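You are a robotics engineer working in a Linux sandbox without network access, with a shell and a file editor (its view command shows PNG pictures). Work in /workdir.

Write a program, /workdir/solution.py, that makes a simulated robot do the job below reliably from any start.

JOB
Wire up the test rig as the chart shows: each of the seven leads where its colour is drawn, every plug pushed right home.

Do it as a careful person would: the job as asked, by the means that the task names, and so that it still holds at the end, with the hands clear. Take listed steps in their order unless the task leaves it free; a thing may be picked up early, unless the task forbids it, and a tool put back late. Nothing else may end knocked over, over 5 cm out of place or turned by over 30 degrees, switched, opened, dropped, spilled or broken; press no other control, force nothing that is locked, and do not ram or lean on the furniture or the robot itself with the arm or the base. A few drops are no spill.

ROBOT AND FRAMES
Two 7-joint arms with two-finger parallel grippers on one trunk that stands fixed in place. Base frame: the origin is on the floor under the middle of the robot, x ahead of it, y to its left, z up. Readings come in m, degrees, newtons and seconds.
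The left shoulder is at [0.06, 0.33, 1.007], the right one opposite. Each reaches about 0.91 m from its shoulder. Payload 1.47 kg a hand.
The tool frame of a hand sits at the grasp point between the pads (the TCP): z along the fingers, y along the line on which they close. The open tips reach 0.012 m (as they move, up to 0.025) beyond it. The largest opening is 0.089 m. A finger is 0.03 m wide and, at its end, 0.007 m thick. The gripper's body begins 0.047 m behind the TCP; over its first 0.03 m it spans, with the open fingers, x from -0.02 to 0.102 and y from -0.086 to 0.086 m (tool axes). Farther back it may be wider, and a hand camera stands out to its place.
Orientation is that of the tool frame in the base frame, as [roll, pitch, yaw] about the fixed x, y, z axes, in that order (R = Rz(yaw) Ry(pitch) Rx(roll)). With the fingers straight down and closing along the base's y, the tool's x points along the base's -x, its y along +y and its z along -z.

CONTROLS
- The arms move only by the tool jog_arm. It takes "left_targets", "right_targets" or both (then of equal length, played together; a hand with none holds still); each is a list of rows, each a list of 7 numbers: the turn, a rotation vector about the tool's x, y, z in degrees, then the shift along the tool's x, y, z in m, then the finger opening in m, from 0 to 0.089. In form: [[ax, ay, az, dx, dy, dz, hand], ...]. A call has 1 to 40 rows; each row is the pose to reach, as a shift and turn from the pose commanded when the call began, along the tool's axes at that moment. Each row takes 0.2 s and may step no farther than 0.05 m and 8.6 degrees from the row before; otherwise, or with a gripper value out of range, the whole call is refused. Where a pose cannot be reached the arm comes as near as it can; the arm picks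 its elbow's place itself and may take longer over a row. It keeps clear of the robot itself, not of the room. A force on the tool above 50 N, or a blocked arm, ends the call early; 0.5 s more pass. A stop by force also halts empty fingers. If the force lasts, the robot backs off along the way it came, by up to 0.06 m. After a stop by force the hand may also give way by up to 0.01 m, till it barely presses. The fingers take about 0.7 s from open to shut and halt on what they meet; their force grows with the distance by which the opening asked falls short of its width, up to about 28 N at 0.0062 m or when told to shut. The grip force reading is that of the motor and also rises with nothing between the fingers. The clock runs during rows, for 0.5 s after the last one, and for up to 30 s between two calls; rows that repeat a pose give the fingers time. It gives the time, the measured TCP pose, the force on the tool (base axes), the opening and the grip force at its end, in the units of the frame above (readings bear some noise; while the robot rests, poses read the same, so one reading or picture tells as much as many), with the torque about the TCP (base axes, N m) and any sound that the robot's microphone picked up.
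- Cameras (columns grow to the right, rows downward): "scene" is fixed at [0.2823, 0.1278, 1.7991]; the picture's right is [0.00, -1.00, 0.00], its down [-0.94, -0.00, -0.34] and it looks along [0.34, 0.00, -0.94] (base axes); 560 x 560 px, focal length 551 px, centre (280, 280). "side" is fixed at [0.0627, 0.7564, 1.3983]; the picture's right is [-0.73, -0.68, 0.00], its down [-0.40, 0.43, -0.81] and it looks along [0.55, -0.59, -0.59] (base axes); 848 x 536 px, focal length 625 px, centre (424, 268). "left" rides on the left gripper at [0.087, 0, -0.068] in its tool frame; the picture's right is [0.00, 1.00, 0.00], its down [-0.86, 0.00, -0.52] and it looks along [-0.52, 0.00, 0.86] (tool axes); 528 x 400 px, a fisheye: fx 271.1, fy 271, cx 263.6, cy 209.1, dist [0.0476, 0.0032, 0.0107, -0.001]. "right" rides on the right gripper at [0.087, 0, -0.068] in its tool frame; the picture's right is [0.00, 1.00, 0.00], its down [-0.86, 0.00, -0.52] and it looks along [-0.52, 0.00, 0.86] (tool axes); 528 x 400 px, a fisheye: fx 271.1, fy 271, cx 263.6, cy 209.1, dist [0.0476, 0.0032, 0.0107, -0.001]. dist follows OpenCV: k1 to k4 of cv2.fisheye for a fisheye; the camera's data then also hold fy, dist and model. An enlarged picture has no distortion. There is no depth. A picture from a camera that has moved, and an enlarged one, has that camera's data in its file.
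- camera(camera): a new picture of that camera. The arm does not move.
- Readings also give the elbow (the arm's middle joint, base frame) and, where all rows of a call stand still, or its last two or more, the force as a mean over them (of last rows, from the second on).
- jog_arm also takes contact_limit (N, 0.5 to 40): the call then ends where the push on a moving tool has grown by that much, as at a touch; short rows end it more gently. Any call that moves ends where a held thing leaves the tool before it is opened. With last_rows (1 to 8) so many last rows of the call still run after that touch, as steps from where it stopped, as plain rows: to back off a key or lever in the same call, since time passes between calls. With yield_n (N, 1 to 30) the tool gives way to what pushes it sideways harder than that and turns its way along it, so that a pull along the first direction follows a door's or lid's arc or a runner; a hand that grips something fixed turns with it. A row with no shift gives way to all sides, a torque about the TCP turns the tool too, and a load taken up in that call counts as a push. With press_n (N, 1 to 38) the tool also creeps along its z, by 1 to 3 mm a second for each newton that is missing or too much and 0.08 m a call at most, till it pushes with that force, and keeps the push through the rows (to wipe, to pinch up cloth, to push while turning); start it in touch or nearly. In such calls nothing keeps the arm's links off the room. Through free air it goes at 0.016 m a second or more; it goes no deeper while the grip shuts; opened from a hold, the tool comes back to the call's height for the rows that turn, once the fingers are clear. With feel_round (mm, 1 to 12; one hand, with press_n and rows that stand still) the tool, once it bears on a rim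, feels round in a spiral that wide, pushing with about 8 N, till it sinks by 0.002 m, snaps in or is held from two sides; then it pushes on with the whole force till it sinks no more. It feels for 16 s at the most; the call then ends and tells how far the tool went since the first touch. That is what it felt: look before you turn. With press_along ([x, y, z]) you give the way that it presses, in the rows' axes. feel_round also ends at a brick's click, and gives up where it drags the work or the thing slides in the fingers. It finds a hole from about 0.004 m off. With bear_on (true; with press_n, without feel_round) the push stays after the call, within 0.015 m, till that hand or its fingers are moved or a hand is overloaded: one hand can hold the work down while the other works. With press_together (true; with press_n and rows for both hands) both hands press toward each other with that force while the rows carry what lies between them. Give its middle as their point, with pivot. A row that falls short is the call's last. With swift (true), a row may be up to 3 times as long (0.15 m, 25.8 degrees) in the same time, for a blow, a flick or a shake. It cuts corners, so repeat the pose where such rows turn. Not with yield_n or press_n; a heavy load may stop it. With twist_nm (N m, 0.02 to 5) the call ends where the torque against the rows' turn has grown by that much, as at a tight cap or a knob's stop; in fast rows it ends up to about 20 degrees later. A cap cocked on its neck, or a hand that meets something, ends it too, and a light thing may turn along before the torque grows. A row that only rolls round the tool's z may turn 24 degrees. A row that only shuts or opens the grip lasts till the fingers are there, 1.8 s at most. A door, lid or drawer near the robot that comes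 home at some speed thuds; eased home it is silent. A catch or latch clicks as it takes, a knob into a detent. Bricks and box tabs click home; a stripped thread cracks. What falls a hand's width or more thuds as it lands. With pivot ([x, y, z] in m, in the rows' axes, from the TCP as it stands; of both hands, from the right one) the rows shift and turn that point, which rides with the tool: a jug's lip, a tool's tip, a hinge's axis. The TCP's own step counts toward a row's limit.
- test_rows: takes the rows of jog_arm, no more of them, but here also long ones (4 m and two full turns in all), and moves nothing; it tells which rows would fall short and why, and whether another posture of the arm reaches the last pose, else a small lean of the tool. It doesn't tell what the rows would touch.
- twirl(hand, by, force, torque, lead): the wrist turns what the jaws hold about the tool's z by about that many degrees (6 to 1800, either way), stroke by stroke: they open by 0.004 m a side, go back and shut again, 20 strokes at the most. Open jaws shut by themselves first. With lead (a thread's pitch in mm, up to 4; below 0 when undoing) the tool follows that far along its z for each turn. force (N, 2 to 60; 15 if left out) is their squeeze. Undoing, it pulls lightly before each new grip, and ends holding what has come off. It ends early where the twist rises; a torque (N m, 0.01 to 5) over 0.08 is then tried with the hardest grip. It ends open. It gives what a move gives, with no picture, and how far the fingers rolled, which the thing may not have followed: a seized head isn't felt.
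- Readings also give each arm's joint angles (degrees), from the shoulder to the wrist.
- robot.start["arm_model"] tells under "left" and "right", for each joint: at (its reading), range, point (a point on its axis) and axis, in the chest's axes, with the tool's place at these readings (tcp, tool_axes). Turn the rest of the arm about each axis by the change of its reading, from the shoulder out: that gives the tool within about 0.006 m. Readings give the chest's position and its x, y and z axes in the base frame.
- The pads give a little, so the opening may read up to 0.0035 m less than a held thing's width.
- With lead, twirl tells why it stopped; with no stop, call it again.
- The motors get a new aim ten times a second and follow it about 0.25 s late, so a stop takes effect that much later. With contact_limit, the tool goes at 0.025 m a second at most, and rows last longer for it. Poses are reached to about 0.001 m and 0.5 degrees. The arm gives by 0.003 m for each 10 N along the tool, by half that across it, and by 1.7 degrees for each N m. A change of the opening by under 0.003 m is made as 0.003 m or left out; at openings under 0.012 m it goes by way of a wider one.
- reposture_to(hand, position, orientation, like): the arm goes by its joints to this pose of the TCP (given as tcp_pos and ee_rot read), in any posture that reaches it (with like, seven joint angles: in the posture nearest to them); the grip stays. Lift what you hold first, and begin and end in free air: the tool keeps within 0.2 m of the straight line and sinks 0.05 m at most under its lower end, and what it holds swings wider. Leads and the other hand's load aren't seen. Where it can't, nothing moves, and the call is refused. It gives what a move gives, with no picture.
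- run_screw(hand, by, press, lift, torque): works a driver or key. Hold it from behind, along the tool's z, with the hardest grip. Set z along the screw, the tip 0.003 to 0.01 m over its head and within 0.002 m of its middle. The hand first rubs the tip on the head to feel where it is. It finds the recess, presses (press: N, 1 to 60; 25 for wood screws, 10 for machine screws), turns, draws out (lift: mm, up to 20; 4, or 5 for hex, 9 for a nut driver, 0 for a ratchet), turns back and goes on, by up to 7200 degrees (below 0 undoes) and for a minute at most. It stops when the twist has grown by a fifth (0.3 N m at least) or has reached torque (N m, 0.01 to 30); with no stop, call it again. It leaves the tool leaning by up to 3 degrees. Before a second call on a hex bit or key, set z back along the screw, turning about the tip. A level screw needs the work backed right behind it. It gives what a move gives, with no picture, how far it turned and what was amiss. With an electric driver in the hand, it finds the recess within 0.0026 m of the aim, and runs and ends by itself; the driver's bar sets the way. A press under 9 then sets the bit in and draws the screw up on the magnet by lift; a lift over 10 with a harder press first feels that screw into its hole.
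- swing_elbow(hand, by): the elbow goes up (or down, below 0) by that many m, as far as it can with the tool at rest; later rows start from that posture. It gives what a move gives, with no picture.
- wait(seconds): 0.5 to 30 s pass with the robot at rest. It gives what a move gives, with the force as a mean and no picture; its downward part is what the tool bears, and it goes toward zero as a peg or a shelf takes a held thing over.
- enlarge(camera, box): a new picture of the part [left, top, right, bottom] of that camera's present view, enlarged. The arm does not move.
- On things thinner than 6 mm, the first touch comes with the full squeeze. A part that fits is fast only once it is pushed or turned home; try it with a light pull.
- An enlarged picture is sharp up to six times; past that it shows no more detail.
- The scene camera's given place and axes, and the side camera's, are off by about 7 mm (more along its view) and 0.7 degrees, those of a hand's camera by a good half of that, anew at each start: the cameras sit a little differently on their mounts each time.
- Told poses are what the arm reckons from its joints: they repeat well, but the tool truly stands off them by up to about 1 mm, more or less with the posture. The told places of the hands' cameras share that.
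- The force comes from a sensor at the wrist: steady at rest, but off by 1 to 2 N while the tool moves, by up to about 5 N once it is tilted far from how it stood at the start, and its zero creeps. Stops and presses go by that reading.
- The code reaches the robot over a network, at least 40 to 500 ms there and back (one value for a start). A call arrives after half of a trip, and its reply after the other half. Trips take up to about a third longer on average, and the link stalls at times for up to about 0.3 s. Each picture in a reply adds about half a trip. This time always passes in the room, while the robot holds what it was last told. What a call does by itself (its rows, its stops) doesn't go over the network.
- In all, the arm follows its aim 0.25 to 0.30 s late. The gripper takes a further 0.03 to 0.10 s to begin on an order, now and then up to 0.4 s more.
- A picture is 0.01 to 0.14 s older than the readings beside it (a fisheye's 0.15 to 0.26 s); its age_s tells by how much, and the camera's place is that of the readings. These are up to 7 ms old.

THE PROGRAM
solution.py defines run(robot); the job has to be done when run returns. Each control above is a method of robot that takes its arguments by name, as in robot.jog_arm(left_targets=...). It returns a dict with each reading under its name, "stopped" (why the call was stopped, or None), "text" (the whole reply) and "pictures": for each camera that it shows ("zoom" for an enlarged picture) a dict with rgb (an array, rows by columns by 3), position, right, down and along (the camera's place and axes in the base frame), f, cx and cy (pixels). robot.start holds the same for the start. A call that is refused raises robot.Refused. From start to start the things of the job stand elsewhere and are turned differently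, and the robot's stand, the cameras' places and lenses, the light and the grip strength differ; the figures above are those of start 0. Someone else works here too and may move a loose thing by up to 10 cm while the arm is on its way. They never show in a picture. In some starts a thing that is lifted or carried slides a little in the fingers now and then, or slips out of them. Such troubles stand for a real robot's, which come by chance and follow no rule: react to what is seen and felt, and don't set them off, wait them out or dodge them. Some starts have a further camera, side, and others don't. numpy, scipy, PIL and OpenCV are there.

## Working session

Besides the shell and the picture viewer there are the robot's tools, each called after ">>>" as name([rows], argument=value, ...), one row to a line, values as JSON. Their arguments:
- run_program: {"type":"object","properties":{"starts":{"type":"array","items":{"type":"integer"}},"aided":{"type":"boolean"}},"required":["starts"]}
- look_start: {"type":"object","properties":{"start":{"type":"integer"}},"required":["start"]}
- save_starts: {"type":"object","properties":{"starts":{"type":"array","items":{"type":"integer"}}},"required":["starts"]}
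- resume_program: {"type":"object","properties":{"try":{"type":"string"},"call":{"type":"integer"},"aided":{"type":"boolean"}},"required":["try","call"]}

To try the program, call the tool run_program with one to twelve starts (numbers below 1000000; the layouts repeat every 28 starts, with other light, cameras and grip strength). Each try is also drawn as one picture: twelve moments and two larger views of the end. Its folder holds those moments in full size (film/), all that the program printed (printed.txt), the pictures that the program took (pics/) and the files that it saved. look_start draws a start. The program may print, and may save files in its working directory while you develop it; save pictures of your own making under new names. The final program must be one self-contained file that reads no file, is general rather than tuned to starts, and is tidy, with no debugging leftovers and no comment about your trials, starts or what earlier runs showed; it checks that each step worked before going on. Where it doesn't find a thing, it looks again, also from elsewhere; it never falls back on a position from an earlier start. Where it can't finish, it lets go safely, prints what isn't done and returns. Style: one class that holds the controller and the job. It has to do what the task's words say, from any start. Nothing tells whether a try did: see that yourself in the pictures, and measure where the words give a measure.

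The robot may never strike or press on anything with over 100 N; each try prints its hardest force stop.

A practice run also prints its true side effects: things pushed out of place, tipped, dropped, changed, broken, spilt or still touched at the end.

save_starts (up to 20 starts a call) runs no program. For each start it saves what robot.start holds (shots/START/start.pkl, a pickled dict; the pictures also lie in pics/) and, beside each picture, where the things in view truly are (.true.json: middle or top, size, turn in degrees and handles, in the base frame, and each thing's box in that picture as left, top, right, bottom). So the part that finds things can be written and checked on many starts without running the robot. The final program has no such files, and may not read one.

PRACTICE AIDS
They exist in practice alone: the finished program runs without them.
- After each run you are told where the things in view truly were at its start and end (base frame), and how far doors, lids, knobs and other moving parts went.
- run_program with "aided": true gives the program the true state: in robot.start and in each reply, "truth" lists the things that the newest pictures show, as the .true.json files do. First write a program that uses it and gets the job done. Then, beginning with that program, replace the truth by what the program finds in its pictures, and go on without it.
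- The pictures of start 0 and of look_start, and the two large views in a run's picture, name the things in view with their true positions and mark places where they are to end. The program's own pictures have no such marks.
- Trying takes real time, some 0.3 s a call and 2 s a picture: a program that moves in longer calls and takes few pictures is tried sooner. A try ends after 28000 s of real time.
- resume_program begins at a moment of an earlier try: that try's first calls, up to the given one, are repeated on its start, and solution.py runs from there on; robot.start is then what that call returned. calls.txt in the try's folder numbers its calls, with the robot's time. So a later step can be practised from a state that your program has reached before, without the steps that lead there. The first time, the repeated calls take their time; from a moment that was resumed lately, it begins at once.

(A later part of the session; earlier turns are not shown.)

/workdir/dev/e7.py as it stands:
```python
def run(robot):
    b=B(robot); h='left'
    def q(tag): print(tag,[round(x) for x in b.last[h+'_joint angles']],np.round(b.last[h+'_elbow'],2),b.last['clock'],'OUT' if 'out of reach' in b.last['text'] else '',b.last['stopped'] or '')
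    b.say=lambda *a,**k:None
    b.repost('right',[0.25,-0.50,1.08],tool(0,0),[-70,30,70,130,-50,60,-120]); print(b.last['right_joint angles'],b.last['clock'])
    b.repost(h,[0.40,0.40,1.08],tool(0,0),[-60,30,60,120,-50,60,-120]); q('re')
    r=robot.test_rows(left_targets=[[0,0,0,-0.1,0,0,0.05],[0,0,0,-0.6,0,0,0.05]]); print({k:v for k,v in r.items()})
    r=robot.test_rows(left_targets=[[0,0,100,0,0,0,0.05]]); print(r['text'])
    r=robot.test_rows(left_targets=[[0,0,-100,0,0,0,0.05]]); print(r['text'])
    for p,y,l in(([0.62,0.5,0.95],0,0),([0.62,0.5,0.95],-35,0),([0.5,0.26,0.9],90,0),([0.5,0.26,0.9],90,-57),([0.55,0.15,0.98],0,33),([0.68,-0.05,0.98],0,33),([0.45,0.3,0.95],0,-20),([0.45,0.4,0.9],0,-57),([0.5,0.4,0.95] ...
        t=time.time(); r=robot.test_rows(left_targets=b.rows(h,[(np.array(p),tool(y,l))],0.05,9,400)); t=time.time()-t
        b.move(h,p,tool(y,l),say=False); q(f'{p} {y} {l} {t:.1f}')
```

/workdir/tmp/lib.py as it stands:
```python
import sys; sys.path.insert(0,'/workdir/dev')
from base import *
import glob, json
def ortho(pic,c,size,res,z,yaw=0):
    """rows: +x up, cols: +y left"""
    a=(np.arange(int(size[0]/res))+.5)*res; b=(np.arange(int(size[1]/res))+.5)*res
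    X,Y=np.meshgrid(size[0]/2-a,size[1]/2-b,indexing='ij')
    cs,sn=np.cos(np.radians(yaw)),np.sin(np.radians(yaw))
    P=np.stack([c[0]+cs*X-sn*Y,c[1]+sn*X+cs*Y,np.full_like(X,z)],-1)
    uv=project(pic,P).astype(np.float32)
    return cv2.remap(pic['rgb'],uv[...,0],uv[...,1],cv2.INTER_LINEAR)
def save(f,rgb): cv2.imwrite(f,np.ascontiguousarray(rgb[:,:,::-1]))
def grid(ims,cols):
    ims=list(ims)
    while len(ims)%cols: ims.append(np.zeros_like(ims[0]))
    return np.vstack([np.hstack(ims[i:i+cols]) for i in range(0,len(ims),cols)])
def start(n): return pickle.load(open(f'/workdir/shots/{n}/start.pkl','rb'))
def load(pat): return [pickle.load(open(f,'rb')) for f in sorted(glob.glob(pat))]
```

View /workdir/tmp/m.png

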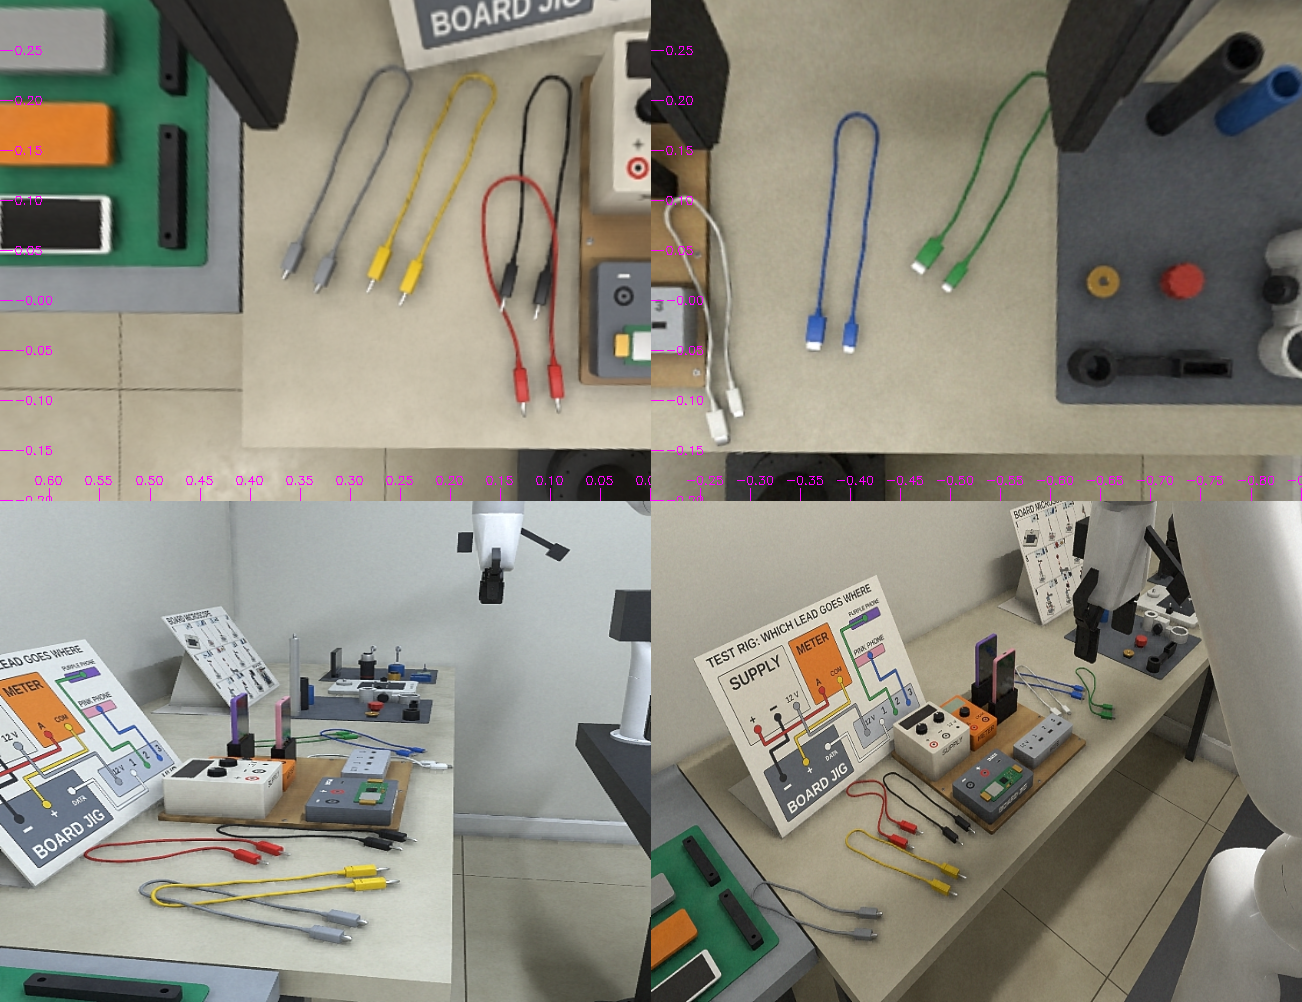

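```bash
cd /workdir; cat > tmp/a12.py <<'E'
from rigf import *
for n in range(0,28,3):
    s=start(n)
    o=[]
    for h in('left','right'):
        p=s['pictures'][h]; R=Rot.from_euler('xyz',s[h+'_ee_rot'],degrees=True).as_matrix()
        o+=[(R.T@(p['position']-s[h+'_tcp_pos'])).round(3),(R.T@p['along']).round(2),p['f'],p['rgb'].shape[:2],p.get('model')]
    print(n,*o,np.round(s['left_tcp_pos'],2),np.round(s['right_tcp_pos'],2))
print([k for k in s])
E
python3 tmp/a12.py; ls runs/010_start1/pics | head -5; head -c 600 runs/010_start1/pics/$(ls runs/010_start1/pics | grep json | head -1); head -5 runs/010_start1/calls.txt | cut -c1-200
```

```text
0 [ 0.086 -0.001 -0.067] [-0.52 -0.    0.86] 271.1 (400, 528) fisheye [ 0.086  0.001 -0.068] [-0.52 -0.    0.86] 271.1 (400, 528) fisheye [0.35 0.18 1.11] [ 0.37 -0.13  1.12]
3 [ 0.088  0.001 -0.067] [-0.52  0.    0.86] 271.1 (400, 528) fisheye [ 0.088  0.    -0.068] [-0.52  0.    0.86] 271.1 (400, 528) fisheye [0.44 0.15 1.01] [ 0.56 -0.29  1.01]
6 [ 0.086  0.    -0.067] [-0.52  0.    0.86] 271.1 (400, 528) fisheye [ 0.087  0.001 -0.068] [-0.52 -0.    0.86] 271.1 (400, 528) fisheye [0.4  0.24 1.07] [ 0.38 -0.08  1.11]
9 [ 0.087 -0.001 -0.067] [-0.52  0.    0.86] 271.1 (400, 528) fisheye [ 0.086  0.    -0.068] [-0.52  0.    0.86] 271.1 (400, 528) fisheye [0.42 0.2  1.05] [ 0.45 -0.13  1.05]
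12 [ 0.087  0.    -0.067] [-0.52  0.    0.86] 271.1 (400, 528) fisheye [ 0.087 -0.    -0.068] [-0.52  0.    0.86] 271.1 (400, 528) fisheye [0.43 0.17 1.05] [ 0.36 -0.16  1.12]
15 [ 0.086 -0.    -0.067] [-0.52  0.    0.86] 271.1 (400, 528) fisheye [ 0.086  0.001 -0.068] [-0.52  0.    0.86] 271.1 (400, 528) fisheye [0.45 0.12 1.05] [ 0.4  -0.24  1.1 ]
18 [ 0.087  0.001 -0.067] [-0.52 -0.    0.86] 271.1 (400, 528) fisheye [ 0.087 -0.    -0.068] [-0.52  0.    0.86] 271.1 (400, 528) fisheye [0.42 0.19 1.04] [ 0.43 -0.16  1.04]
21 [ 0.086 -0.    -0.067] [-0.52 -0.    0.86] 271.1 (400, 528) fisheye [ 0.086  0.001 -0.068] [-0.52 -0.    0.86] 271.1 (400, 528) fisheye [0.36 0.15 1.1 ] [ 0.43 -0.17  1.07]
24 [ 0.087  0.001 -0.068] [-0.52 -0.    0.86] 271.1 (400, 528) fisheye [ 0.087 -0.    -0.068] [-0.52 -0.    0.86] 271.1 (400, 528) fisheye [0.34 0.19 1.11] [ 0.38 -0.11  1.07]
27 [ 0.086 -0.    -0.067] [-0.52 -0.    0.86] 271.1 (400, 528) fisheye [ 0.086  0.001 -0.068] [-0.52  0.    0.86] 271.1 (400, 528) fisheye [0.39 0.25 1.12] [ 0.45 -0.11  1.05]
['stopped', 'text', 'clock', 'left_tcp_pos', 'left_ee_rot', 'left_wrist_force', 'left_wrist_torque', 'left_finger_gap', 'left_gripper_force', 'left_joint angles', 'left_elbow', 'right_tcp_pos', 'right_ee_rot', 'right_wrist_force', 'right_wrist_torque', 'right_finger_gap', 'right_gripper_force', 'right_joint angles', 'right_elbow', 'chest position', 'chest axes', 'pictures', 'arm_model']
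000_left.json
000_left.png
000_right.json
000_right.png
000_scene.json
{"position": [0.3136, 0.3547, 1.1314], "right": [0.0006, 1.0, 0.0024], "down": [0.8562, -0.0018, 0.5166], "along": [0.5166, 0.0017, -0.8562], "f": 271.1, "cx": 263.6, "cy": 209.1, "fy": 271.0, "dist": [0.0476, 0.0032, 0.0107, -0.001], "model": "fisheye", "age_s": 0.252}1 6.8 s reposture_to
2 8.5 s reposture_to
3 10.3 s jog_arm
4 10.4 s camera
5 10.5 s enlarge
```

```bash
cd /workdir; cat > tmp/a13.py <<'E'
from rigf import *
for n in (1,3):
    for p in load(f'runs/010_start{n}/*z.pkl'):
        h='left' if p['tag'][0]=='l' else 'right'; t,R=p[h+'_pose']
        print(n,p['tag'],(R.T@(p['position']-t)*1000).round(1),(R.T@p['along']).round(3),(R.T@p['right']).round(3))
E
python3 tmp/a13.py
```

```text
1 left0z [ 86.4   0.1 -67.1] [-0.517  0.001  0.856] [ 0.001  1.    -0.001]
1 left1z [ 86.    0.4 -67.3] [-0.516  0.002  0.857] [ 0.001  1.    -0.002]
1 left2z [ 85.7  -0.2 -67.5] [-0.518  0.001  0.856] [-0.     1.    -0.001]
1 left3z [ 86.2   0.2 -67.1] [-0.516  0.002  0.857] [-0.001  1.    -0.003]
1 left4z [ 85.6   0.  -67.4] [-0.518  0.002  0.856] [ 0.002  1.    -0.001]
1 right0z [ 87.1   1.1 -68.3] [-0.516  0.002  0.856] [ 0.001  1.    -0.002]
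1 right1z [ 87.5   1.5 -68.4] [-0.516  0.001  0.856] [ 0.     1.    -0.001]
1 right2z [ 87.1   0.1 -67.8] [-0.516  0.     0.856] [-0.  1. -0.]
1 right3z [ 87.1   1.  -68.7] [-0.516 -0.     0.856] [-0.002  1.    -0.   ]
1 right4z [ 87.4   0.6 -68.1] [-0.515 -0.     0.857] [-0.001  1.    -0.   ]
3 left0z [ 87.5   0.8 -66.9] [-0.517 -0.001  0.856] [-0.     1.     0.001]
3 left1z [ 87.3   0.9 -66.9] [-0.516 -0.001  0.857] [0.001 1.    0.001]
3 left2z [ 86.4   0.6 -67.1] [-0.516 -0.     0.857] [0. 1. 0.]
3 left3z [ 87.5   0.6 -66.8] [-0.516  0.001  0.856] [0.002 1.    0.   ]
3 left4z [ 86.7   0.7 -67.2] [-0.517 -0.     0.856] [0. 1. 0.]
3 right0z [ 87.6   0.3 -68.1] [-0.517  0.     0.856] [ 0.  1. -0.]
3 right1z [ 87.6   0.2 -68.1] [-0.517 -0.     0.856] [0. 1. 0.]
3 right2z [ 85.5  -0.8 -68.2] [-0.518 -0.001  0.855] [-0.001  1.     0.001]
3 right3z [ 87.1  -0.4 -68.6] [-0.516 -0.     0.857] [0.    1.    0.001]
3 right4z [ 87.5  -0.7 -68. ] [-0.517  0.     0.856] [0. 1. 0.]
```

```bash
cd /workdir; cat > dev/main.py <<'E'
"""Wires up the test rig: each plug is found, gripped at a slant and pushed home in its socket.

Everything is planned in the rig's frame: its origin lies on the table under the jig's + socket,
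x points away from the robot, y to its left and z up. A pose of a hand is [x, y, z, yaw, lean,
roll] in m and degrees. Its point is the heel, the corner of the fingertips that faces away from
the hand's camera. At yaw 0 the camera is on the robot's side, and a positive lean tips the
fingers away from the robot. A lying plug has the yaw of the hand that would grip it.
"""
from itertools import product

import cv2
import numpy as np
from scipy import ndimage
from scipy.optimize import least_squares
from scipy.spatial.transform import Rotation

# The chart: colour, the hand that does it, and the sockets in the order in which they are filled.
LEADS = [
    ("black", "left", ("supply -", "jig -")),
    ("red", "left", ("supply +", "meter A")),
    ("yellow", "left", ("jig +", "meter COM")),
    ("grey", "left", ("supply 12V", "hub 12V")),
    ("green", "right", ("hub 2", "purple phone")),
    ("blue", "right", ("hub 3", "pink phone")),
    ("white", "right", ("hub 1", "jig DATA")),
]
# Faces that carry sockets: x from, x to, y from, y to, height, colour.
FACES = {
    "jig": (-0.072, 0.030, -0.069, 0.065, 0.037, (95, 98, 108)),
    "hub": (-0.050, 0.010, -0.249, -0.102, 0.0355, (165, 168, 176)),
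    "supply": (0.083, 0.212, -0.045, 0.065, 0.0708, (190, 187, 175)),
    "meter": (0.083, 0.212, -0.136, -0.054, 0.0448, (195, 105, 35)),
    "pink": (0.107, 0.116, -0.221, -0.156, 0.1495, (200, 130, 150)),
    "purple": (0.180, 0.189, -0.241, -0.176, 0.1497, (100, 65, 150)),
}
# Sockets: face, x, y, kind of plug.
SOCKETS = {
    "jig -": ("jig", 0.0, 0.0432, "banana"),
    "jig +": ("jig", 0.0, 0.0, "banana"),
    "jig DATA": ("jig", 0.0, -0.0442, "C"),
    "hub 12V": ("hub", -0.0238, -0.1224, "barrel"),
    "hub 1": ("hub", -0.0238, -0.1586, "A"),
    "hub 2": ("hub", -0.0238, -0.1936, "A"),
    "hub 3": ("hub", -0.0238, -0.2288, "A"),
    "supply +": ("supply", 0.1005, 0.0463, "banana"),
    "supply -": ("supply", 0.1005, 0.0111, "banana"),
    "supply 12V": ("supply", 0.1005, -0.0240, "barrel"),
    "meter A": ("meter", 0.1005, -0.0752, "banana"),
    "meter COM": ("meter", 0.1005, -0.1134, "banana"),
    "pink phone": ("pink", 0.1116, -0.1885, "C"),
    "purple phone": ("purple", 0.1848, -0.2085, "C"),
}
RED_RINGS = ("jig +", "supply +", "meter A")
# The table, and the rest of the rig (board, circuit, knobs, phone stands), as x, x, y, y, height.
TABLE = (-0.149, 0.5, -0.9, 0.408, 0.0)
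FITTINGS = [
    (-0.082, 0.218, -0.260, 0.070, 0.012),
    (-0.064, -0.024, -0.058, 0.056, 0.045),
    (0.135, 0.167, -0.030, 0.052, 0.090),
    (0.135, 0.165, -0.110, -0.080, 0.060),
    (0.097, 0.126, -0.228, -0.149, 0.052),
    (0.170, 0.199, -0.248, -0.169, 0.052),
]
# The room that belongs to the neighbouring work places.
NEIGHBOURS = [
    (-0.11, 0.5, -0.9, -0.607, 0.05),
    (0.13, 0.5, -0.9, -0.607, 0.28),
    (-0.02, 0.5, 0.42, 0.7, 0.04),
]
# Plugs: width, thickness and length of the body, length and width of the metal tip, and how far
# behind the body's front the heel grips.
PLUGS = {
    "banana": (0.012, 0.012, 0.032, 0.016, 0.004, 0.023),
    "barrel": (0.012, 0.012, 0.028, 0.010, 0.0055, 0.021),
    "A": (0.017, 0.009, 0.027, 0.008, 0.012, 0.020),
    "C": (0.013, 0.008, 0.024, 0.006, 0.0085, 0.019),
}
# Colours against the table's, as logarithms: brightness, red over green, blue over green.
SHADES = {
    "red": (-0.58, 1.12, 0.0),
    "yellow": (-0.19, 0.12, -1.21),
    "green": (-0.58, -0.84, -0.49),
    "blue": (-0.50, -0.57, 0.75),
    "black": (-1.04, -0.03, 0.11),
    "grey": (-0.12, -0.04, 0.13),
    "white": (0.37, -0.04, 0.10),
}
SIDE = {"left": 1, "right": -1}
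TABLE_HEIGHT = 0.75
CELL = 0.002
OPEN = 0.089
SLANT = 33.0  # between a gripped plug and the fingers
HEEL = np.array([-0.015, 0.0, 0.025])  # in the tool frame
CAMERA = np.array([0.087, 0.0, -0.068])
CAMERA_AXES = np.array([[0.0, 1.0, 0.0], [-0.856, 0.0, -0.517], [-0.517, 0.0, 0.856]])
UP = np.array([0.0, 0.0, 1.0])


def heading(yaw):
    """Where the tip of a lying plug points, and the direction across it."""
    cos, sin = np.cos(np.radians(yaw)), np.sin(np.radians(yaw))
    return np.array([-cos, -sin, 0.0]), np.array([-sin, cos, 0.0])


def attitude(pose):
    turn = Rotation.from_euler("ZXY", [pose[3], pose[5], -pose[4]], degrees=True)
    return turn.as_matrix() * [-1, 1, -1]


def raised(pose, by):
    return pose + np.array([0, 0, by, 0, 0, 0])


def wrapped(angle):
    return (angle + 180) % 360 - 180


def mesh(x0, x1, y0, y1, step):
    xs = x0 + step * np.arange(round((x1 - x0) / step) + 1)
    ys = y0 + step * np.arange(round((y1 - y0) / step) + 1)
    return np.meshgrid(xs, ys, indexing="ij")


def points(x, y, z):
    return np.stack(np.broadcast_arrays(x, y, z), -1)


def project(picture, where):
    """Pixels at which a picture shows points."""
    seen = (np.asarray(where) - picture["position"]) @ picture["axes"].T
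    if picture.get("model") == "fisheye":
        radius = np.maximum(np.hypot(seen[..., 0], seen[..., 1]), 1e-9)
        angle = np.arctan2(radius, seen[..., 2])
        scale = angle * np.polyval([*picture["dist"][::-1], 1], angle ** 2) / radius
    else:
        scale = 1 / np.maximum(seen[..., 2], 1e-6)
    focal = picture["f"], picture.get("fy", picture["f"])
    return seen[..., :2] * scale[..., None] * focal + (picture["cx"], picture["cy"])


def sample(picture, where):
    """A picture's colours at a grid of points; black where it does not show them."""
    pixels = np.clip(project(picture, where), -9, 9999).astype(np.float32)
    return cv2.remap(picture["rgb"], pixels, None, cv2.INTER_LINEAR).astype(np.float32)


def ramp(value, low, high):
    return np.clip((value - low) / (high - low), 0, 1)


class Wiring:
    """The controller of both arms, and the job."""

    def __init__(self, robot):
        self.robot = robot
        self.state = dict(robot.start)
        self.lens = {hand: robot.start["pictures"][hand] for hand in SIDE}
        self.joints = {hand: np.array(robot.start["arm_model"][hand]["point"]) for hand in SIDE}
        self.origin, self.axes = np.array([0.55, 0.13, TABLE_HEIGHT]), np.eye(3)
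        self.mount = {hand: np.zeros(6) for hand in SIDE}
        self.gap = {hand: OPEN for hand in SIDE}
        self.yaw = {hand: 0.0 for hand in SIDE}
        self.sockets = {name: np.array([x, y, FACES[face][4]])
                        for name, (face, x, y, _) in SOCKETS.items()}
        self.filled = set()
        self.stages = {}
        self.map_room()

    # ---------------------------------------------------------------- the room

    def map_room(self):
        """Height maps of what a plug can lie on, and of what a hand has to stay above."""
        x, y = self.cells = mesh(-0.4, 0.5, -0.9, 0.7, CELL)

        def heights(boxes):
            return np.max([np.where((x >= x0) & (x <= x1) & (y >= y0) & (y <= y1), top, -0.5)
                           for x0, x1, y0, y1, top, *_ in boxes], axis=0)

        self.ground = heights([TABLE, *FITTINGS, *FACES.values()])
        chart = np.where((y > -0.2) & (x > 0.195), np.minimum((x - 0.195) * 1.8, 0.27), -0.5)
        solid = np.max([self.ground, heights(NEIGHBOURS), chart], axis=0)
        self.solid = ndimage.maximum_filter(solid, 5)

    def height(self, table, x, y):
        rows = np.clip(np.rint((x + 0.4) / CELL).astype(int), 0, table.shape[0] - 1)
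        columns = np.clip(np.rint((y + 0.9) / CELL).astype(int), 0, table.shape[1] - 1)
        return table[rows, columns]

    def obstacles(self):
        """The height map with the plugs that stand in the rig."""
        x, y = self.cells
        table = self.solid.copy()
        for name in self.filled:
            place = self.sockets[name]
            near = np.hypot(x - place[0], y - place[1]) < 0.011
            table[near] = np.maximum(table[near], place[2] + 0.045)
        return table

    @staticmethod
    def outline(gap):
        """Points on the hand, from its heel along the tool's axes."""
        half = gap / 2
        boxes = [(-0.015, 0.015, half, half + 0.007, -0.045, 0.025),
                 (-0.010, 0.010, half + 0.007, half + 0.014, -0.045, 0.017),
                 (-0.010, 0.010, 0.03, 0.053 + 0.75 * half, -0.065, -0.028),
                 (-0.030, 0.030, 0.0, 0.054, -0.100, -0.047),
                 (-0.038, 0.038, 0.0, 0.054, -0.160, -0.100),
                 (-0.058, -0.030, 0.0, 0.020, -0.122, -0.080),
                 (0.074, 0.102, 0.0, 0.014, -0.095, -0.061),
                 (-0.050, 0.050, 0.0, 0.050, -0.290, -0.170)]
        cloud = []
        for box in boxes:
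            axes = [np.linspace(a, b, 2 + int((b - a) / 0.014)) for a, b in zip(box[::2], box[1::2])]
            cloud += [p for p in product(*axes) if any(v in (a[0], a[-1]) for v, a in zip(p, axes))]
        cloud = np.array(cloud)
        return np.vstack([cloud, cloud * [1, -1, 1]]) - HEEL

    def clearance(self, pose, outline, table):
        """How far the hand stays above a height map."""
        x, y, z = (outline @ attitude(pose).T + pose[:3]).T
        return (z - self.height(table, x, y)).min()

    # ---------------------------------------------------------------- moving

    def call(self, name, **arguments):
        reply = getattr(self.robot, name)(**arguments)
        self.state.update(reply)
        return reply

    def tool(self, pose):
        """The TCP and the tool's axes in the base frame."""
        axes = self.axes @ attitude(pose)
        return self.origin + self.axes @ pose[:3] - axes @ HEEL, axes

    def pose(self, hand):
        """The pose that a hand reports."""
        axes = Rotation.from_euler("xyz", self.state[hand + "_ee_rot"], degrees=True).as_matrix()
        heel = (np.array(self.state[hand + "_tcp_pos"]) + axes @ HEEL - self.origin) @ self.axes
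        turn = Rotation.from_matrix(self.axes.T @ axes * [-1, 1, -1])
        yaw, roll, pitch = turn.as_euler("ZXY", degrees=True)
        return np.array([*heel, self.yaw[hand] + wrapped(yaw - self.yaw[hand]), -pitch, roll])

    def steps(self, hand, way, step, turn):
        poses = [self.pose(hand)]
        for pose in way:
            change = pose - poses[-1]
            count = max(np.linalg.norm(change[:3]) / step, np.linalg.norm(change[3:]) / turn, 1)
            poses += list(np.linspace(poses[-1], pose, int(np.ceil(count - 1e-6)) + 1)[1:])
        return poses[1:]

    def rows(self, hand, poses):
        place, axes = self.tool(self.pose(hand))
        rows = []
        for pose in poses:
            there, turned = self.tool(pose)
            turn = Rotation.from_matrix(axes.T @ turned).as_rotvec(degrees=True)
            rows.append([float(v) for v in (*turn, *(there - place) @ axes, self.gap[hand])])
        return {hand + "_targets": rows}

    def move(self, hand, *way, gap=None, step=0.04, **options):
        """Moves through poses; returns why it stopped short, or None."""
        if gap is not None:
            self.gap[hand] = gap
        poses = self.steps(hand, way, step, 7.0)
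        while poses:
            part, poses = poses[:24], poses[24:]
            reply = self.call("jog_arm", **self.rows(hand, part + part[-1:]), **options)
            self.yaw[hand] = part[-1][3]
            if reply["stopped"]:
                return reply["stopped"]
        return None

    def go(self, hand, *way, **options):
        """A move through free air, which has to arrive."""
        stopped = self.move(hand, *way, **options)
        miss = self.pose(hand) - way[-1]
        if stopped or np.linalg.norm(miss[:3]) > 0.004 or np.linalg.norm(miss[3:]) > 3:
            raise RuntimeError(f"the {hand} hand did not arrive ({stopped or 'out of reach'})")

    def fingers(self, hand, gap):
        """Opens or shuts the fingers where they are; returns the opening reached."""
        self.gap[hand] = gap
        self.call("jog_arm", **{hand + "_targets": [[0, 0, 0, 0, 0, 0, gap]] * 2})
        return self.state[hand + "_finger_gap"]

    def in_reach(self, hand, pose, spare=0.025):
        """A quick guess whether the arm is long enough and its wrist turns far enough."""
        shoulder, _, _, elbow, wrist, _, flange = self.joints[hand]
        upper, fore = np.linalg.norm(elbow - shoulder), np.linalg.norm(wrist - elbow)
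        offset = np.linalg.norm((flange - wrist)[:2])
        place, axes = self.tool(pose)
        way = place - 0.247 * axes[:, 2] - shoulder - self.state["chest position"]
        along = way @ axes[:, 2]
        span = np.hypot(along, np.linalg.norm(way - along * axes[:, 2]) - offset)
        if not 0.2 < span < upper + fore - spare:
            return False
        swing = np.degrees(np.arccos((fore ** 2 + span ** 2 - upper ** 2) / (2 * fore * span)))
        turn = SIDE[hand] * (pose[3] - np.degrees(np.arctan2(way[1], way[0])))
        return 10 - 0.7 * swing < turn < 300

    def can_follow(self, hand, way):
        """Asks the robot whether the arm can follow these poses from where it is."""
        poses = self.steps(hand, way, 0.25, 40.0)[:40]
        try:
            reply = self.robot.test_rows(**self.rows(hand, poses))
        except self.robot.Refused:
            return False
        return "fall short" not in reply["text"]

    def route(self, start, end, gap, margin=0.06):
        """Poses that lead from one pose to another, high enough over what lies between."""
        table, outline = self.obstacles(), self.outline(gap)
        level = np.linspace(raised(start, -start[2]), raised(end, -end[2]), 15)
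        needed = margin - min(self.clearance(pose, outline, table) for pose in level)
        return [raised(pose, max(needed - pose[2], 0)) for pose in (start, end)] + [end]

    def travel(self, hand, end, gap=None, margin=0.06):
        gap = self.gap[hand] if gap is None else gap
        way = self.route(self.pose(hand), end, max(gap, self.gap[hand]), margin)
        if self.pose(hand)[2] < 0.05 and gap != self.gap[hand]:
            self.go(hand, way.pop(0))
        self.go(hand, *way, gap=gap)

    def rest_pose(self, hand):
        place = (np.array([0.33, 0.47 * SIDE[hand], 1.05]) - self.origin) @ self.axes
        return np.array([*place, 25 * SIDE[hand], 0, 0])

    def reposture(self, hand, pose):
        """Takes the arm to a pose in a posture with the elbow out, far from the joints' ends."""
        place, axes = self.tool(pose)
        self.call("reposture_to", hand=hand, position=place.tolist(),
                  orientation=Rotation.from_matrix(axes).as_euler("xyz", degrees=True).tolist(),
                  like=[-60, 30, 60, 120, -50, 60, -140 + SIDE[hand] * float(pose[3])])
        self.yaw[hand] = pose[3]

    def touch_down(self, hand, pose, depth=0.003):
        """Lowers the hand on to what lies at a pose; returns how far above the pose it met it."""
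        self.move(hand, raised(pose, 0.005), step=0.005, contact_limit=3) or self.move(
            hand, raised(pose, -depth), step=0.0015, contact_limit=3)
        return self.pose(hand)[2] - pose[2]

    # ---------------------------------------------------------------- looking

    def photograph(self, hand, about=None, radius=None):
        """A picture from a hand's camera, enlarged round a point if one is given."""
        if about is None:
            picture = self.call("camera", camera=hand)["pictures"][hand]
        else:
            pose = self.pose(hand)
            lens = dict(self.lens[hand], position=pose[:3] + attitude(pose) @ (CAMERA - HEEL),
                        axes=CAMERA_AXES @ attitude(pose).T)
            size = np.array(lens["rgb"].shape[1::-1])
            half = min(lens["f"] * np.arctan(radius / np.linalg.norm(about - lens["position"])),
                       size[1] / 2)
            middle = np.clip(project(lens, about), half, size - half)
            box = [int(v) for v in (*middle - half, *middle + half)]
            picture = self.call("enlarge", camera=hand, box=box)["pictures"]["zoom"]
        return dict(picture, hand=hand)

    def placed(self, picture, mount=None):
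        """A picture with its camera's true place and axes in the rig's frame."""
        mount = self.mount[picture["hand"]] if mount is None else mount
        axes = np.array([picture["right"], picture["down"], picture["along"]])
        position = (picture["position"] + mount[:3] @ axes - self.origin) @ self.axes
        axes = Rotation.from_rotvec(mount[3:]).as_matrix() @ axes @ self.axes
        return dict(picture, position=position, axes=axes)

    def aim(self, hand, target, height, yaws, leans=(-18, -8, 4, 16, 28)):
        """Brings the camera that high over a point's level, to see it past the fingers."""
        table, outline = self.obstacles(), self.outline(OPEN)
        ray = np.array([-np.sin(np.radians(20)), 0, np.cos(np.radians(20))])
        for lean, yaw, more in sorted(product(leans, yaws, (0, 0.05, 0.1)), key=lambda choice: (
                abs(choice[0] - leans[0]) + abs(choice[1] - yaws[0]) / 5 + 250 * choice[2])):
            pose = np.array([0, 0, 0, yaw, lean, 0.0])
            sight = attitude(pose) @ ray
            pose[:3] = target + sight * (height + more) / sight[2] - attitude(pose) @ (CAMERA - HEEL)
            if (self.in_reach(hand, pose) and self.clearance(pose, outline, table) > 0.03
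                    and self.can_follow(hand, self.route(self.pose(hand), pose, OPEN))):
                self.travel(hand, pose, OPEN)
                return True
        return False

    # ---------------------------------------------------------------- finding the rig

    @staticmethod
    def drawing(face, x, y):
        """What a face of the rig looks like at a grid of points."""
        x0, x1, y0, y1, _, colour = FACES[face]
        dark, metal, red, wood = (38, 38, 40), (150, 150, 150), (190, 45, 40), (140, 105, 60)
        image = np.full(x.shape + (3,), wood, np.float32)
        image[(x > x0) & (x < x1) & (y > y0) & (y < y1)] = colour
        for name, (owner, sx, sy, kind) in SOCKETS.items():
            if owner != face:
                continue
            radius = np.hypot(x - sx, y - sy)
            if kind == "banana":
                image[(radius > 0.005) & (radius < 0.00875)] = red if name in RED_RINGS else dark
                image[radius < 0.0023] = dark
            elif kind == "barrel":
                image[radius < 0.0035] = dark
            else:
                deep, wide = (0.0027, 0.0065) if kind == "A" else (0.0017, 0.0046)
                beyond = np.maximum(abs(x - sx) - deep, abs(y - sy) - wide)
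                image[beyond < 0.0008] = metal
                image[beyond < 0] = dark
        return image

    def guess_rig(self, pictures):
        """Moves the frame to where the faces match these pictures best."""
        step, reach, best = 0.003, 75, (-np.inf,)
        for yaw in range(-16, 17, 4):
            turn = Rotation.from_euler("z", yaw, degrees=True).as_matrix()
            score = 0
            for face, picture in product(("jig", "hub", "supply", "meter"), pictures):
                x0, x1, y0, y1, top, _ = FACES[face]
                x, y = mesh(x0 - 0.006, x1 + 0.006, y0 - 0.006, y1 + 0.006, step)
                pattern = cv2.GaussianBlur(self.drawing(face, x, y), (0, 0), 0.8)
                x, y = mesh(x[0, 0] - reach * step, x[-1, 0] + reach * step,
                            y[0, 0] - reach * step, y[0, -1] + reach * step, step)
                image = sample(self.placed(picture), points(x, y, top) @ turn.T)
                match = cv2.matchTemplate(image, pattern, cv2.TM_CCOEFF_NORMED)
                score = score + cv2.dilate(match, np.ones((3, 3)))
            if score.max() > best[0]:
                best = score.max(), np.unravel_index(score.argmax(), score.shape), turn
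        _, cell, turn = best
        self.axes = self.axes @ turn
        self.origin = self.origin + self.axes @ [*(np.array(cell) - reach) * step, 0]

    def spot_socket(self, picture, name, reach):
        """The pixel at which a socket shows within reach of its expected place, or None."""
        face, sx, sy, _ = SOCKETS[name]
        step = 0.00025
        deep = 0.004 if "phone" in name else 0.011
        pattern = self.drawing(face, *mesh(sx - deep, sx + deep, sy - 0.011, sy + 0.011, step))
        x, y = mesh(-deep - reach, deep + reach, -0.011 - reach, 0.011 + reach, step)
        match = cv2.matchTemplate(sample(picture, points(x, y, 0) + self.sockets[name]),
                                  cv2.GaussianBlur(pattern, (0, 0), 2), cv2.TM_CCOEFF_NORMED)
        if match.max() < 0.7:
            return None
        shift = np.array(np.unravel_index(match.argmax(), match.shape)) * step - reach
        return project(picture, self.sockets[name] + [*shift, 0])

    def fit_rig(self, pictures, reach):
        """Fits the rig's place and the cameras' mounts to the sockets; tells if they agree."""
        sightings = []
        for picture in pictures:
            placed = self.placed(picture)
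            pixels = {name: self.spot_socket(placed, name, reach) for name in SOCKETS}
            pixels = {name: pixel for name, pixel in pixels.items() if pixel is not None}
            if len(pixels) >= 3:
                sightings.append((picture, np.array([self.sockets[name] for name in pixels]),
                                  np.array(list(pixels.values()))))
        if not sightings:
            return False
        origin, axes = self.origin, self.axes

        def misses(values):
            self.origin = origin + values[:3]
            self.axes = axes @ Rotation.from_rotvec(values[3] * UP).as_matrix()
            self.mount = {"left": values[4:10], "right": values[10:]}
            errors = [(project(self.placed(picture), places) - pixels).ravel() / picture["f"] / 0.002
                      for picture, places, pixels in sightings]
            priors = values[4:] / np.tile([0.002] * 3 + [0.004] * 3, 2)
            return np.concatenate([*errors, priors, [(self.origin[2] - TABLE_HEIGHT) / 0.0003]])

        guess = np.concatenate([np.zeros(4), self.mount["left"], self.mount["right"]])
        errors = misses(least_squares(misses, guess, loss="soft_l1", x_scale=0.001).x)
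        counts = [sum(len(places) for picture, places, _ in sightings if picture["hand"] == hand)
                  for hand in {picture["hand"] for picture in pictures}]
        return min(counts) >= 15 and np.median(abs(errors)) < 1.2

    def survey(self):
        """Finds the rig and calibrates both hand cameras on it."""
        first = [dict(self.lens[hand], hand=hand) for hand in SIDE]
        for hand in SIDE:
            self.reposture(hand, self.rest_pose(hand))
        middle = np.array([0.06, -0.09, 0.05])
        self.guess_rig(first)
        for attempt in range(3):
            pictures = []
            for hand, side in SIDE.items():
                for yaw, leans in ((0, (16, 28)), (50, (-8, 4, 16)), (125, (-18, -8, 4)),
                                   (85, (12, 24)), (10, (-12, -2, 8, 20))):
                    yaws = [side * (yaw + 12 * attempt + more) for more in (0, 15, 30)]
                    if self.aim(hand, middle, 0.31, yaws, leans):
                        pictures.append(self.photograph(hand, middle, 0.19))
                self.travel(hand, self.rest_pose(hand))
            if attempt:
                self.guess_rig(pictures)
            if [self.fit_rig(pictures, reach) for reach in (0.014, 0.006, 0.003)][-1]:
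                return
            self.mount = {hand: np.zeros(6) for hand in SIDE}
        raise RuntimeError("the rig was not found")

    # ---------------------------------------------------------------- finding plugs

    def colour_maps(self, picture, x, y, step):
        """How much each point of a grid on the ground looks like each lead's colour."""
        ground = self.height(self.ground, x, y)
        rgb = sample(picture, points(x, y, np.maximum(ground, 0) + 0.006))
        logs = np.log(rgb + 6)
        shade = points(logs.mean(-1), logs[..., 0] - logs[..., 1], logs[..., 2] - logs[..., 1])
        shade[..., 1:] = cv2.GaussianBlur(shade[..., 1:], (0, 0), 1.0)
        shown = (rgb.sum(-1) > 0) & (ground >= 0)
        bare = shown & (ground == 0) & (shade[..., 0] > np.percentile(shade[..., 0], 90) - 0.9)
        table = np.median(shade[bare if bare.sum() > 100 else slice(None)].reshape(-1, 3), axis=0)
        bare &= abs(shade - table)[..., 1:].max(-1) < 0.3
        skip = round(0.004 / step)
        coarse = np.where(bare[..., None], shade, table)[::skip, ::skip]
        shade -= cv2.resize(ndimage.median_filter(coarse, (13, 13, 1), mode="reflect"), x.shape[::-1])
        light, tint = shade[..., 0], shade[..., 1:]
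        strength = np.linalg.norm(tint, axis=-1)
        maps = {}
        for colour, (_, *wanted) in SHADES.items():
            share = tint @ wanted / np.dot(wanted, wanted)
            if colour == "black":
                like = ramp(light, -0.35, -0.7) * ramp(strength, 0.45, 0.3)
            elif colour == "white":
                like = ramp(light, 0.08, 0.24) * ramp(strength, 0.3, 0.2)
            elif colour == "grey":
                like = (ramp(share, 0.25, 0.7) * ramp(strength, 0.3, 0.2)
                        * ramp(light, -0.75, -0.55) * ramp(light, 0.25, 0.12))
            else:
                agreement = share * np.linalg.norm(wanted) / (strength + 1e-6)
                like = ramp(share, 0.25, 0.6) * ramp(agreement, 0.82, 0.92)
            maps[colour] = (like * shown).astype(np.float32)
        return maps

    @staticmethod
    def plug_pattern(kind, yaw, step):
        """Weights that reward a plug's body and tail, and punish its colour all round it."""
        width, _, length, tip, tip_width, _ = PLUGS[kind]
        grid = points(*mesh(-0.04, 0.04, -0.04, 0.04, step), 0)
        along, across = (grid @ direction for direction in heading(yaw))
        across, end, side = abs(across), length / 2, width / 2

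        def patch(back, front, inner, outer):
            inside = (ramp(along - back, -step / 2, step / 2) * ramp(front - along, -step / 2, step / 2)
                      * ramp(outer - across, -step / 2, step / 2) * (across >= inner))
            return inside / inside.sum()

        return (patch(-end, end, 0, side)
                - 0.6 * patch(-end, end, side + 0.0005, side + 0.004)
                - 0.2 * patch(end, end + 0.004, 0, side + 0.002)
                - 0.2 * patch(-end - 0.005, -end, 0.004, side + 0.002)
                + 0.25 * patch(-end - 0.02, -end, 0, 0.002)
                - 0.25 * patch(end + tip, end + tip + 0.008, 0, 0.004)).astype(np.float32)

    def detect(self, like, x, y, step, kinds, yaws):
        """The plugs that a colour map shows, best first."""
        best = np.full(like.shape, -np.inf)
        choice = np.zeros(like.shape, int)
        choices = list(product(kinds, yaws))
        for index, (kind, yaw) in enumerate(choices):
            score = cv2.filter2D(like, -1, self.plug_pattern(kind, yaw, step),
                                 borderType=cv2.BORDER_CONSTANT)
            choice[score > best] = index
            best = np.maximum(best, score)
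        plugs = []
        while best.max() > 0.45 and len(plugs) < 5:
            cell = np.unravel_index(best.argmax(), best.shape)
            kind, yaw = choices[choice[cell]]
            place = np.array([x[cell], y[cell], max(self.height(self.ground, x[cell], y[cell]), 0)])
            plugs.append(dict(place=place, yaw=yaw, kind=kind, score=best[cell]))
            along, across = (abs((points(x, y, 0) - place) @ way) for way in heading(yaw))
            best[(along < 0.025) & (across < 0.012)] = -np.inf
        return [plug for plug in plugs
                if all(np.linalg.norm((plug["place"] - self.sockets[name])[:2]) > 0.025
                       for name in self.filled)]

    def find_plug(self, hand, colour, kinds, wanted):
        """Searches the hand's side of the table, then looks at the likeliest plugs from close by."""
        side = SIDE[hand]
        middle = np.array([0.02, -0.095 + 0.32 * side, 0])
        for shift, yaw in (((0, 0), 10), ((0.05, -0.12), 60), ((0, -0.28), 30), ((0.08, 0.06), 100)):
            target = middle + [shift[0], shift[1] * side, 0]
            if not self.aim(hand, target, 0.33, [side * (yaw + more) for more in (0, 30, 60)]):
                continue
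            x, y = mesh(-0.16, 0.28, target[1] - 0.25, target[1] + 0.25, 0.001)
            maps = self.colour_maps(self.placed(self.photograph(hand)), x, y, 0.001)
            plugs = self.detect(maps[colour], x, y, 0.001, kinds, range(0, 360, 10))
            plugs.sort(key=lambda plug: 0.3 * (plug["place"][2] > 0.02) - plug["score"]
                       - 0.2 * (plug["kind"] == wanted))
            for guess in plugs[:3]:
                plug = self.look_closely(hand, colour, kinds, guess)
                if plug and plug["kind"] == wanted:
                    plug["wide"] = x, y, maps
                    plug["others"] = [other for other in plugs if other["score"] > 0.7 and
                                      np.linalg.norm(other["place"] - plug["place"]) > 0.015]
                    return plug
        raise RuntimeError(f"no loose {colour} plug was found")

    def look_closely(self, hand, colour, kinds, guess):
        """The exact place of a plug from a close picture, or None if it is not there."""
        side = SIDE[hand]
        yaw = side * ((side * guess["yaw"] + 20) % 180 - 20)
        if not self.aim(hand, guess["place"], 0.2, [yaw + side * more for more in (0, 25, 50, 80, 110)]):
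            return None
        picture = self.placed(self.photograph(hand, guess["place"], 0.075))
        gx, gy, _ = guess["place"]
        x, y = mesh(gx - 0.07, gx + 0.07, gy - 0.07, gy + 0.07, 0.0005)
        maps = self.colour_maps(picture, x, y, 0.0005)
        yaws = [guess["yaw"] + flip + more for flip in (0, 180) for more in range(-21, 22, 3)]
        for plug in self.detect(maps[colour], x, y, 0.0005, kinds, yaws):
            if plug["score"] > 0.6 and np.linalg.norm(plug["place"] - guess["place"]) < 0.016:
                return dict(plug, colour=colour, close=(x, y, maps))
        return None

    @staticmethod
    def clutter(view, place, yaw, kind, own, own_weight):
        """How much of the room that the fingers need round a lying plug is taken by leads."""
        x, y, maps = view
        width, _, length, tip, _, _ = PLUGS[kind]
        along, across = mesh(-length / 2 - 0.025, length / 2 + tip, -width / 2 - 0.011,
                             width / 2 + 0.011, 0.002)
        forward, sideways = heading(yaw)
        spots = place + along[..., None] * forward + across[..., None] * sideways
        step = x[1, 0] - x[0, 0]
        rows = np.clip(np.rint((spots[..., 0] - x[0, 0]) / step).astype(int), 0, x.shape[0] - 1)
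        columns = np.clip(np.rint((spots[..., 1] - y[0, 0]) / step).astype(int), 0, x.shape[1] - 1)
        taken = [like[rows, columns] * (own_weight * (abs(across) > width / 2 + 0.002)
                                        if colour == own else 1) for colour, like in maps.items()]
        return ramp(np.max(taken, axis=0), 0.3, 0.8).mean()

    # ---------------------------------------------------------------- gripping

    @staticmethod
    def slant_pose(place, yaw, kind):
        """The pose in which a lying plug is gripped for pushing it in."""
        _, _, length, _, _, behind = PLUGS[kind]
        return np.array([*place + (length / 2 - behind) * heading(yaw)[0], yaw, SLANT - 90, 0])

    def socket_pose(self, name, yaw=0.0):
        """The pose in which the tip of a gripped plug touches the mouth of a socket."""
        _, thickness, _, tip, _, behind = PLUGS[SOCKETS[name][3]]
        heel = self.sockets[name] + (tip + behind) * UP - (thickness / 2 - 0.0005) * heading(yaw)[0]
        return np.array([*heel, yaw, SLANT, 0])

    def free_stages(self, hand, kind):
        """All the places and yaws on the table at which the hand can grip a plug at a slant."""
        if (hand, kind) not in self.stages:
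            side, outline = SIDE[hand], self.outline(PLUGS[kind][0] + 0.01)
            found = self.stages[hand, kind] = []
            for x, y, yaw in product(np.arange(-0.124, 0.05, 0.012), np.arange(0.09, 0.42, 0.015),
                                     range(-15, 106, 15)):
                place, yaw = np.array([x, -0.095 + side * y, 0]), side * yaw
                pose = self.slant_pose(place, yaw, kind)
                around = [place + along * heading(yaw)[0] + across * heading(yaw)[1]
                          for along in (-0.035, 0, 0.04) for across in (-0.015, 0.015)]
                if (self.in_reach(hand, pose) and self.in_reach(hand, raised(pose, 0.06))
                        and not self.height(self.ground, *np.transpose(around)[:2]).any()
                        and self.clearance(raised(pose, 0.002), outline, self.solid) > 0):
                    found.append((place, yaw))
        return self.stages[hand, kind]

    def steep_grips(self, hand, plug):
        """Poses in which the hand can take a plug from above, best first, with their costs."""
        side, table = SIDE[hand], self.obstacles()
        gap = PLUGS[plug["kind"]][0] + 0.01
        outline, grips = self.outline(gap), []
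        for flip, lean, roll, shift in product((0, 180), (-20, -8, 8, 20, 32), (0, -12, 12, -22, 22),
                                               (0, 0.007, -0.007)):
            yaw = side * ((side * plug["yaw"] + flip + 70) % 360 - 70)
            ahead = {-20: 0.007, -8: 0.013, 8: 0.017, 20: 0.021, 32: 0.022}[lean]
            place = plug["place"] + shift * heading(plug["yaw"])[0] - ahead * heading(yaw)[0]
            pose = np.array([*place, yaw, lean, roll])
            pose[2] -= (outline @ attitude(pose)[2]).min()
            if (self.in_reach(hand, pose) and self.in_reach(hand, raised(pose, 0.06))
                    and self.clearance(raised(pose, 0.002), outline, table) > 0):
                cost = flip / 120 + abs(lean + 12) / 80 + abs(roll) / 8 + abs(shift) * 70
                grips.append((cost, pose))
        return sorted(grips, key=lambda grip: grip[0])

    def plan_shift(self, hand, plug, socket, anchor):
        """Chooses a grip from above, and a free place on the table to bring the plug to."""
        kind, options = plug["kind"], []
        for place, yaw in self.free_stages(hand, kind):
            turn = wrapped(yaw - plug["yaw"])
            way = place - plug["place"]
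            cost = (abs(turn) / 90 + np.linalg.norm(way) * 4 + max(-way @ heading(yaw)[0], 0) * 8
                    + 25 * self.clutter(plug["wide"], place, yaw, kind, plug["colour"], 0.3)
                    + 0.4 * ramp(place[0], -0.105, -0.125)
                    + sum(2 * ramp(np.linalg.norm(other["place"] - place), 0.07, 0.04)
                          for other in plug["others"]))
            tail = place - 0.05 * heading(yaw)[0]
            cost += 15 * max(np.linalg.norm(tail - self.sockets[anchor or socket]) - 0.24, 0)
            options.append((cost, place, yaw, turn))
        options.sort(key=lambda option: option[0])
        table, outline = self.obstacles(), self.outline(PLUGS[kind][0] + 0.01)
        plans = []
        for (cost, grip), (more, place, yaw, turn) in product(self.steep_grips(hand, plug)[:12],
                                                              options[:40]):
            spin = Rotation.from_euler("z", turn, degrees=True)
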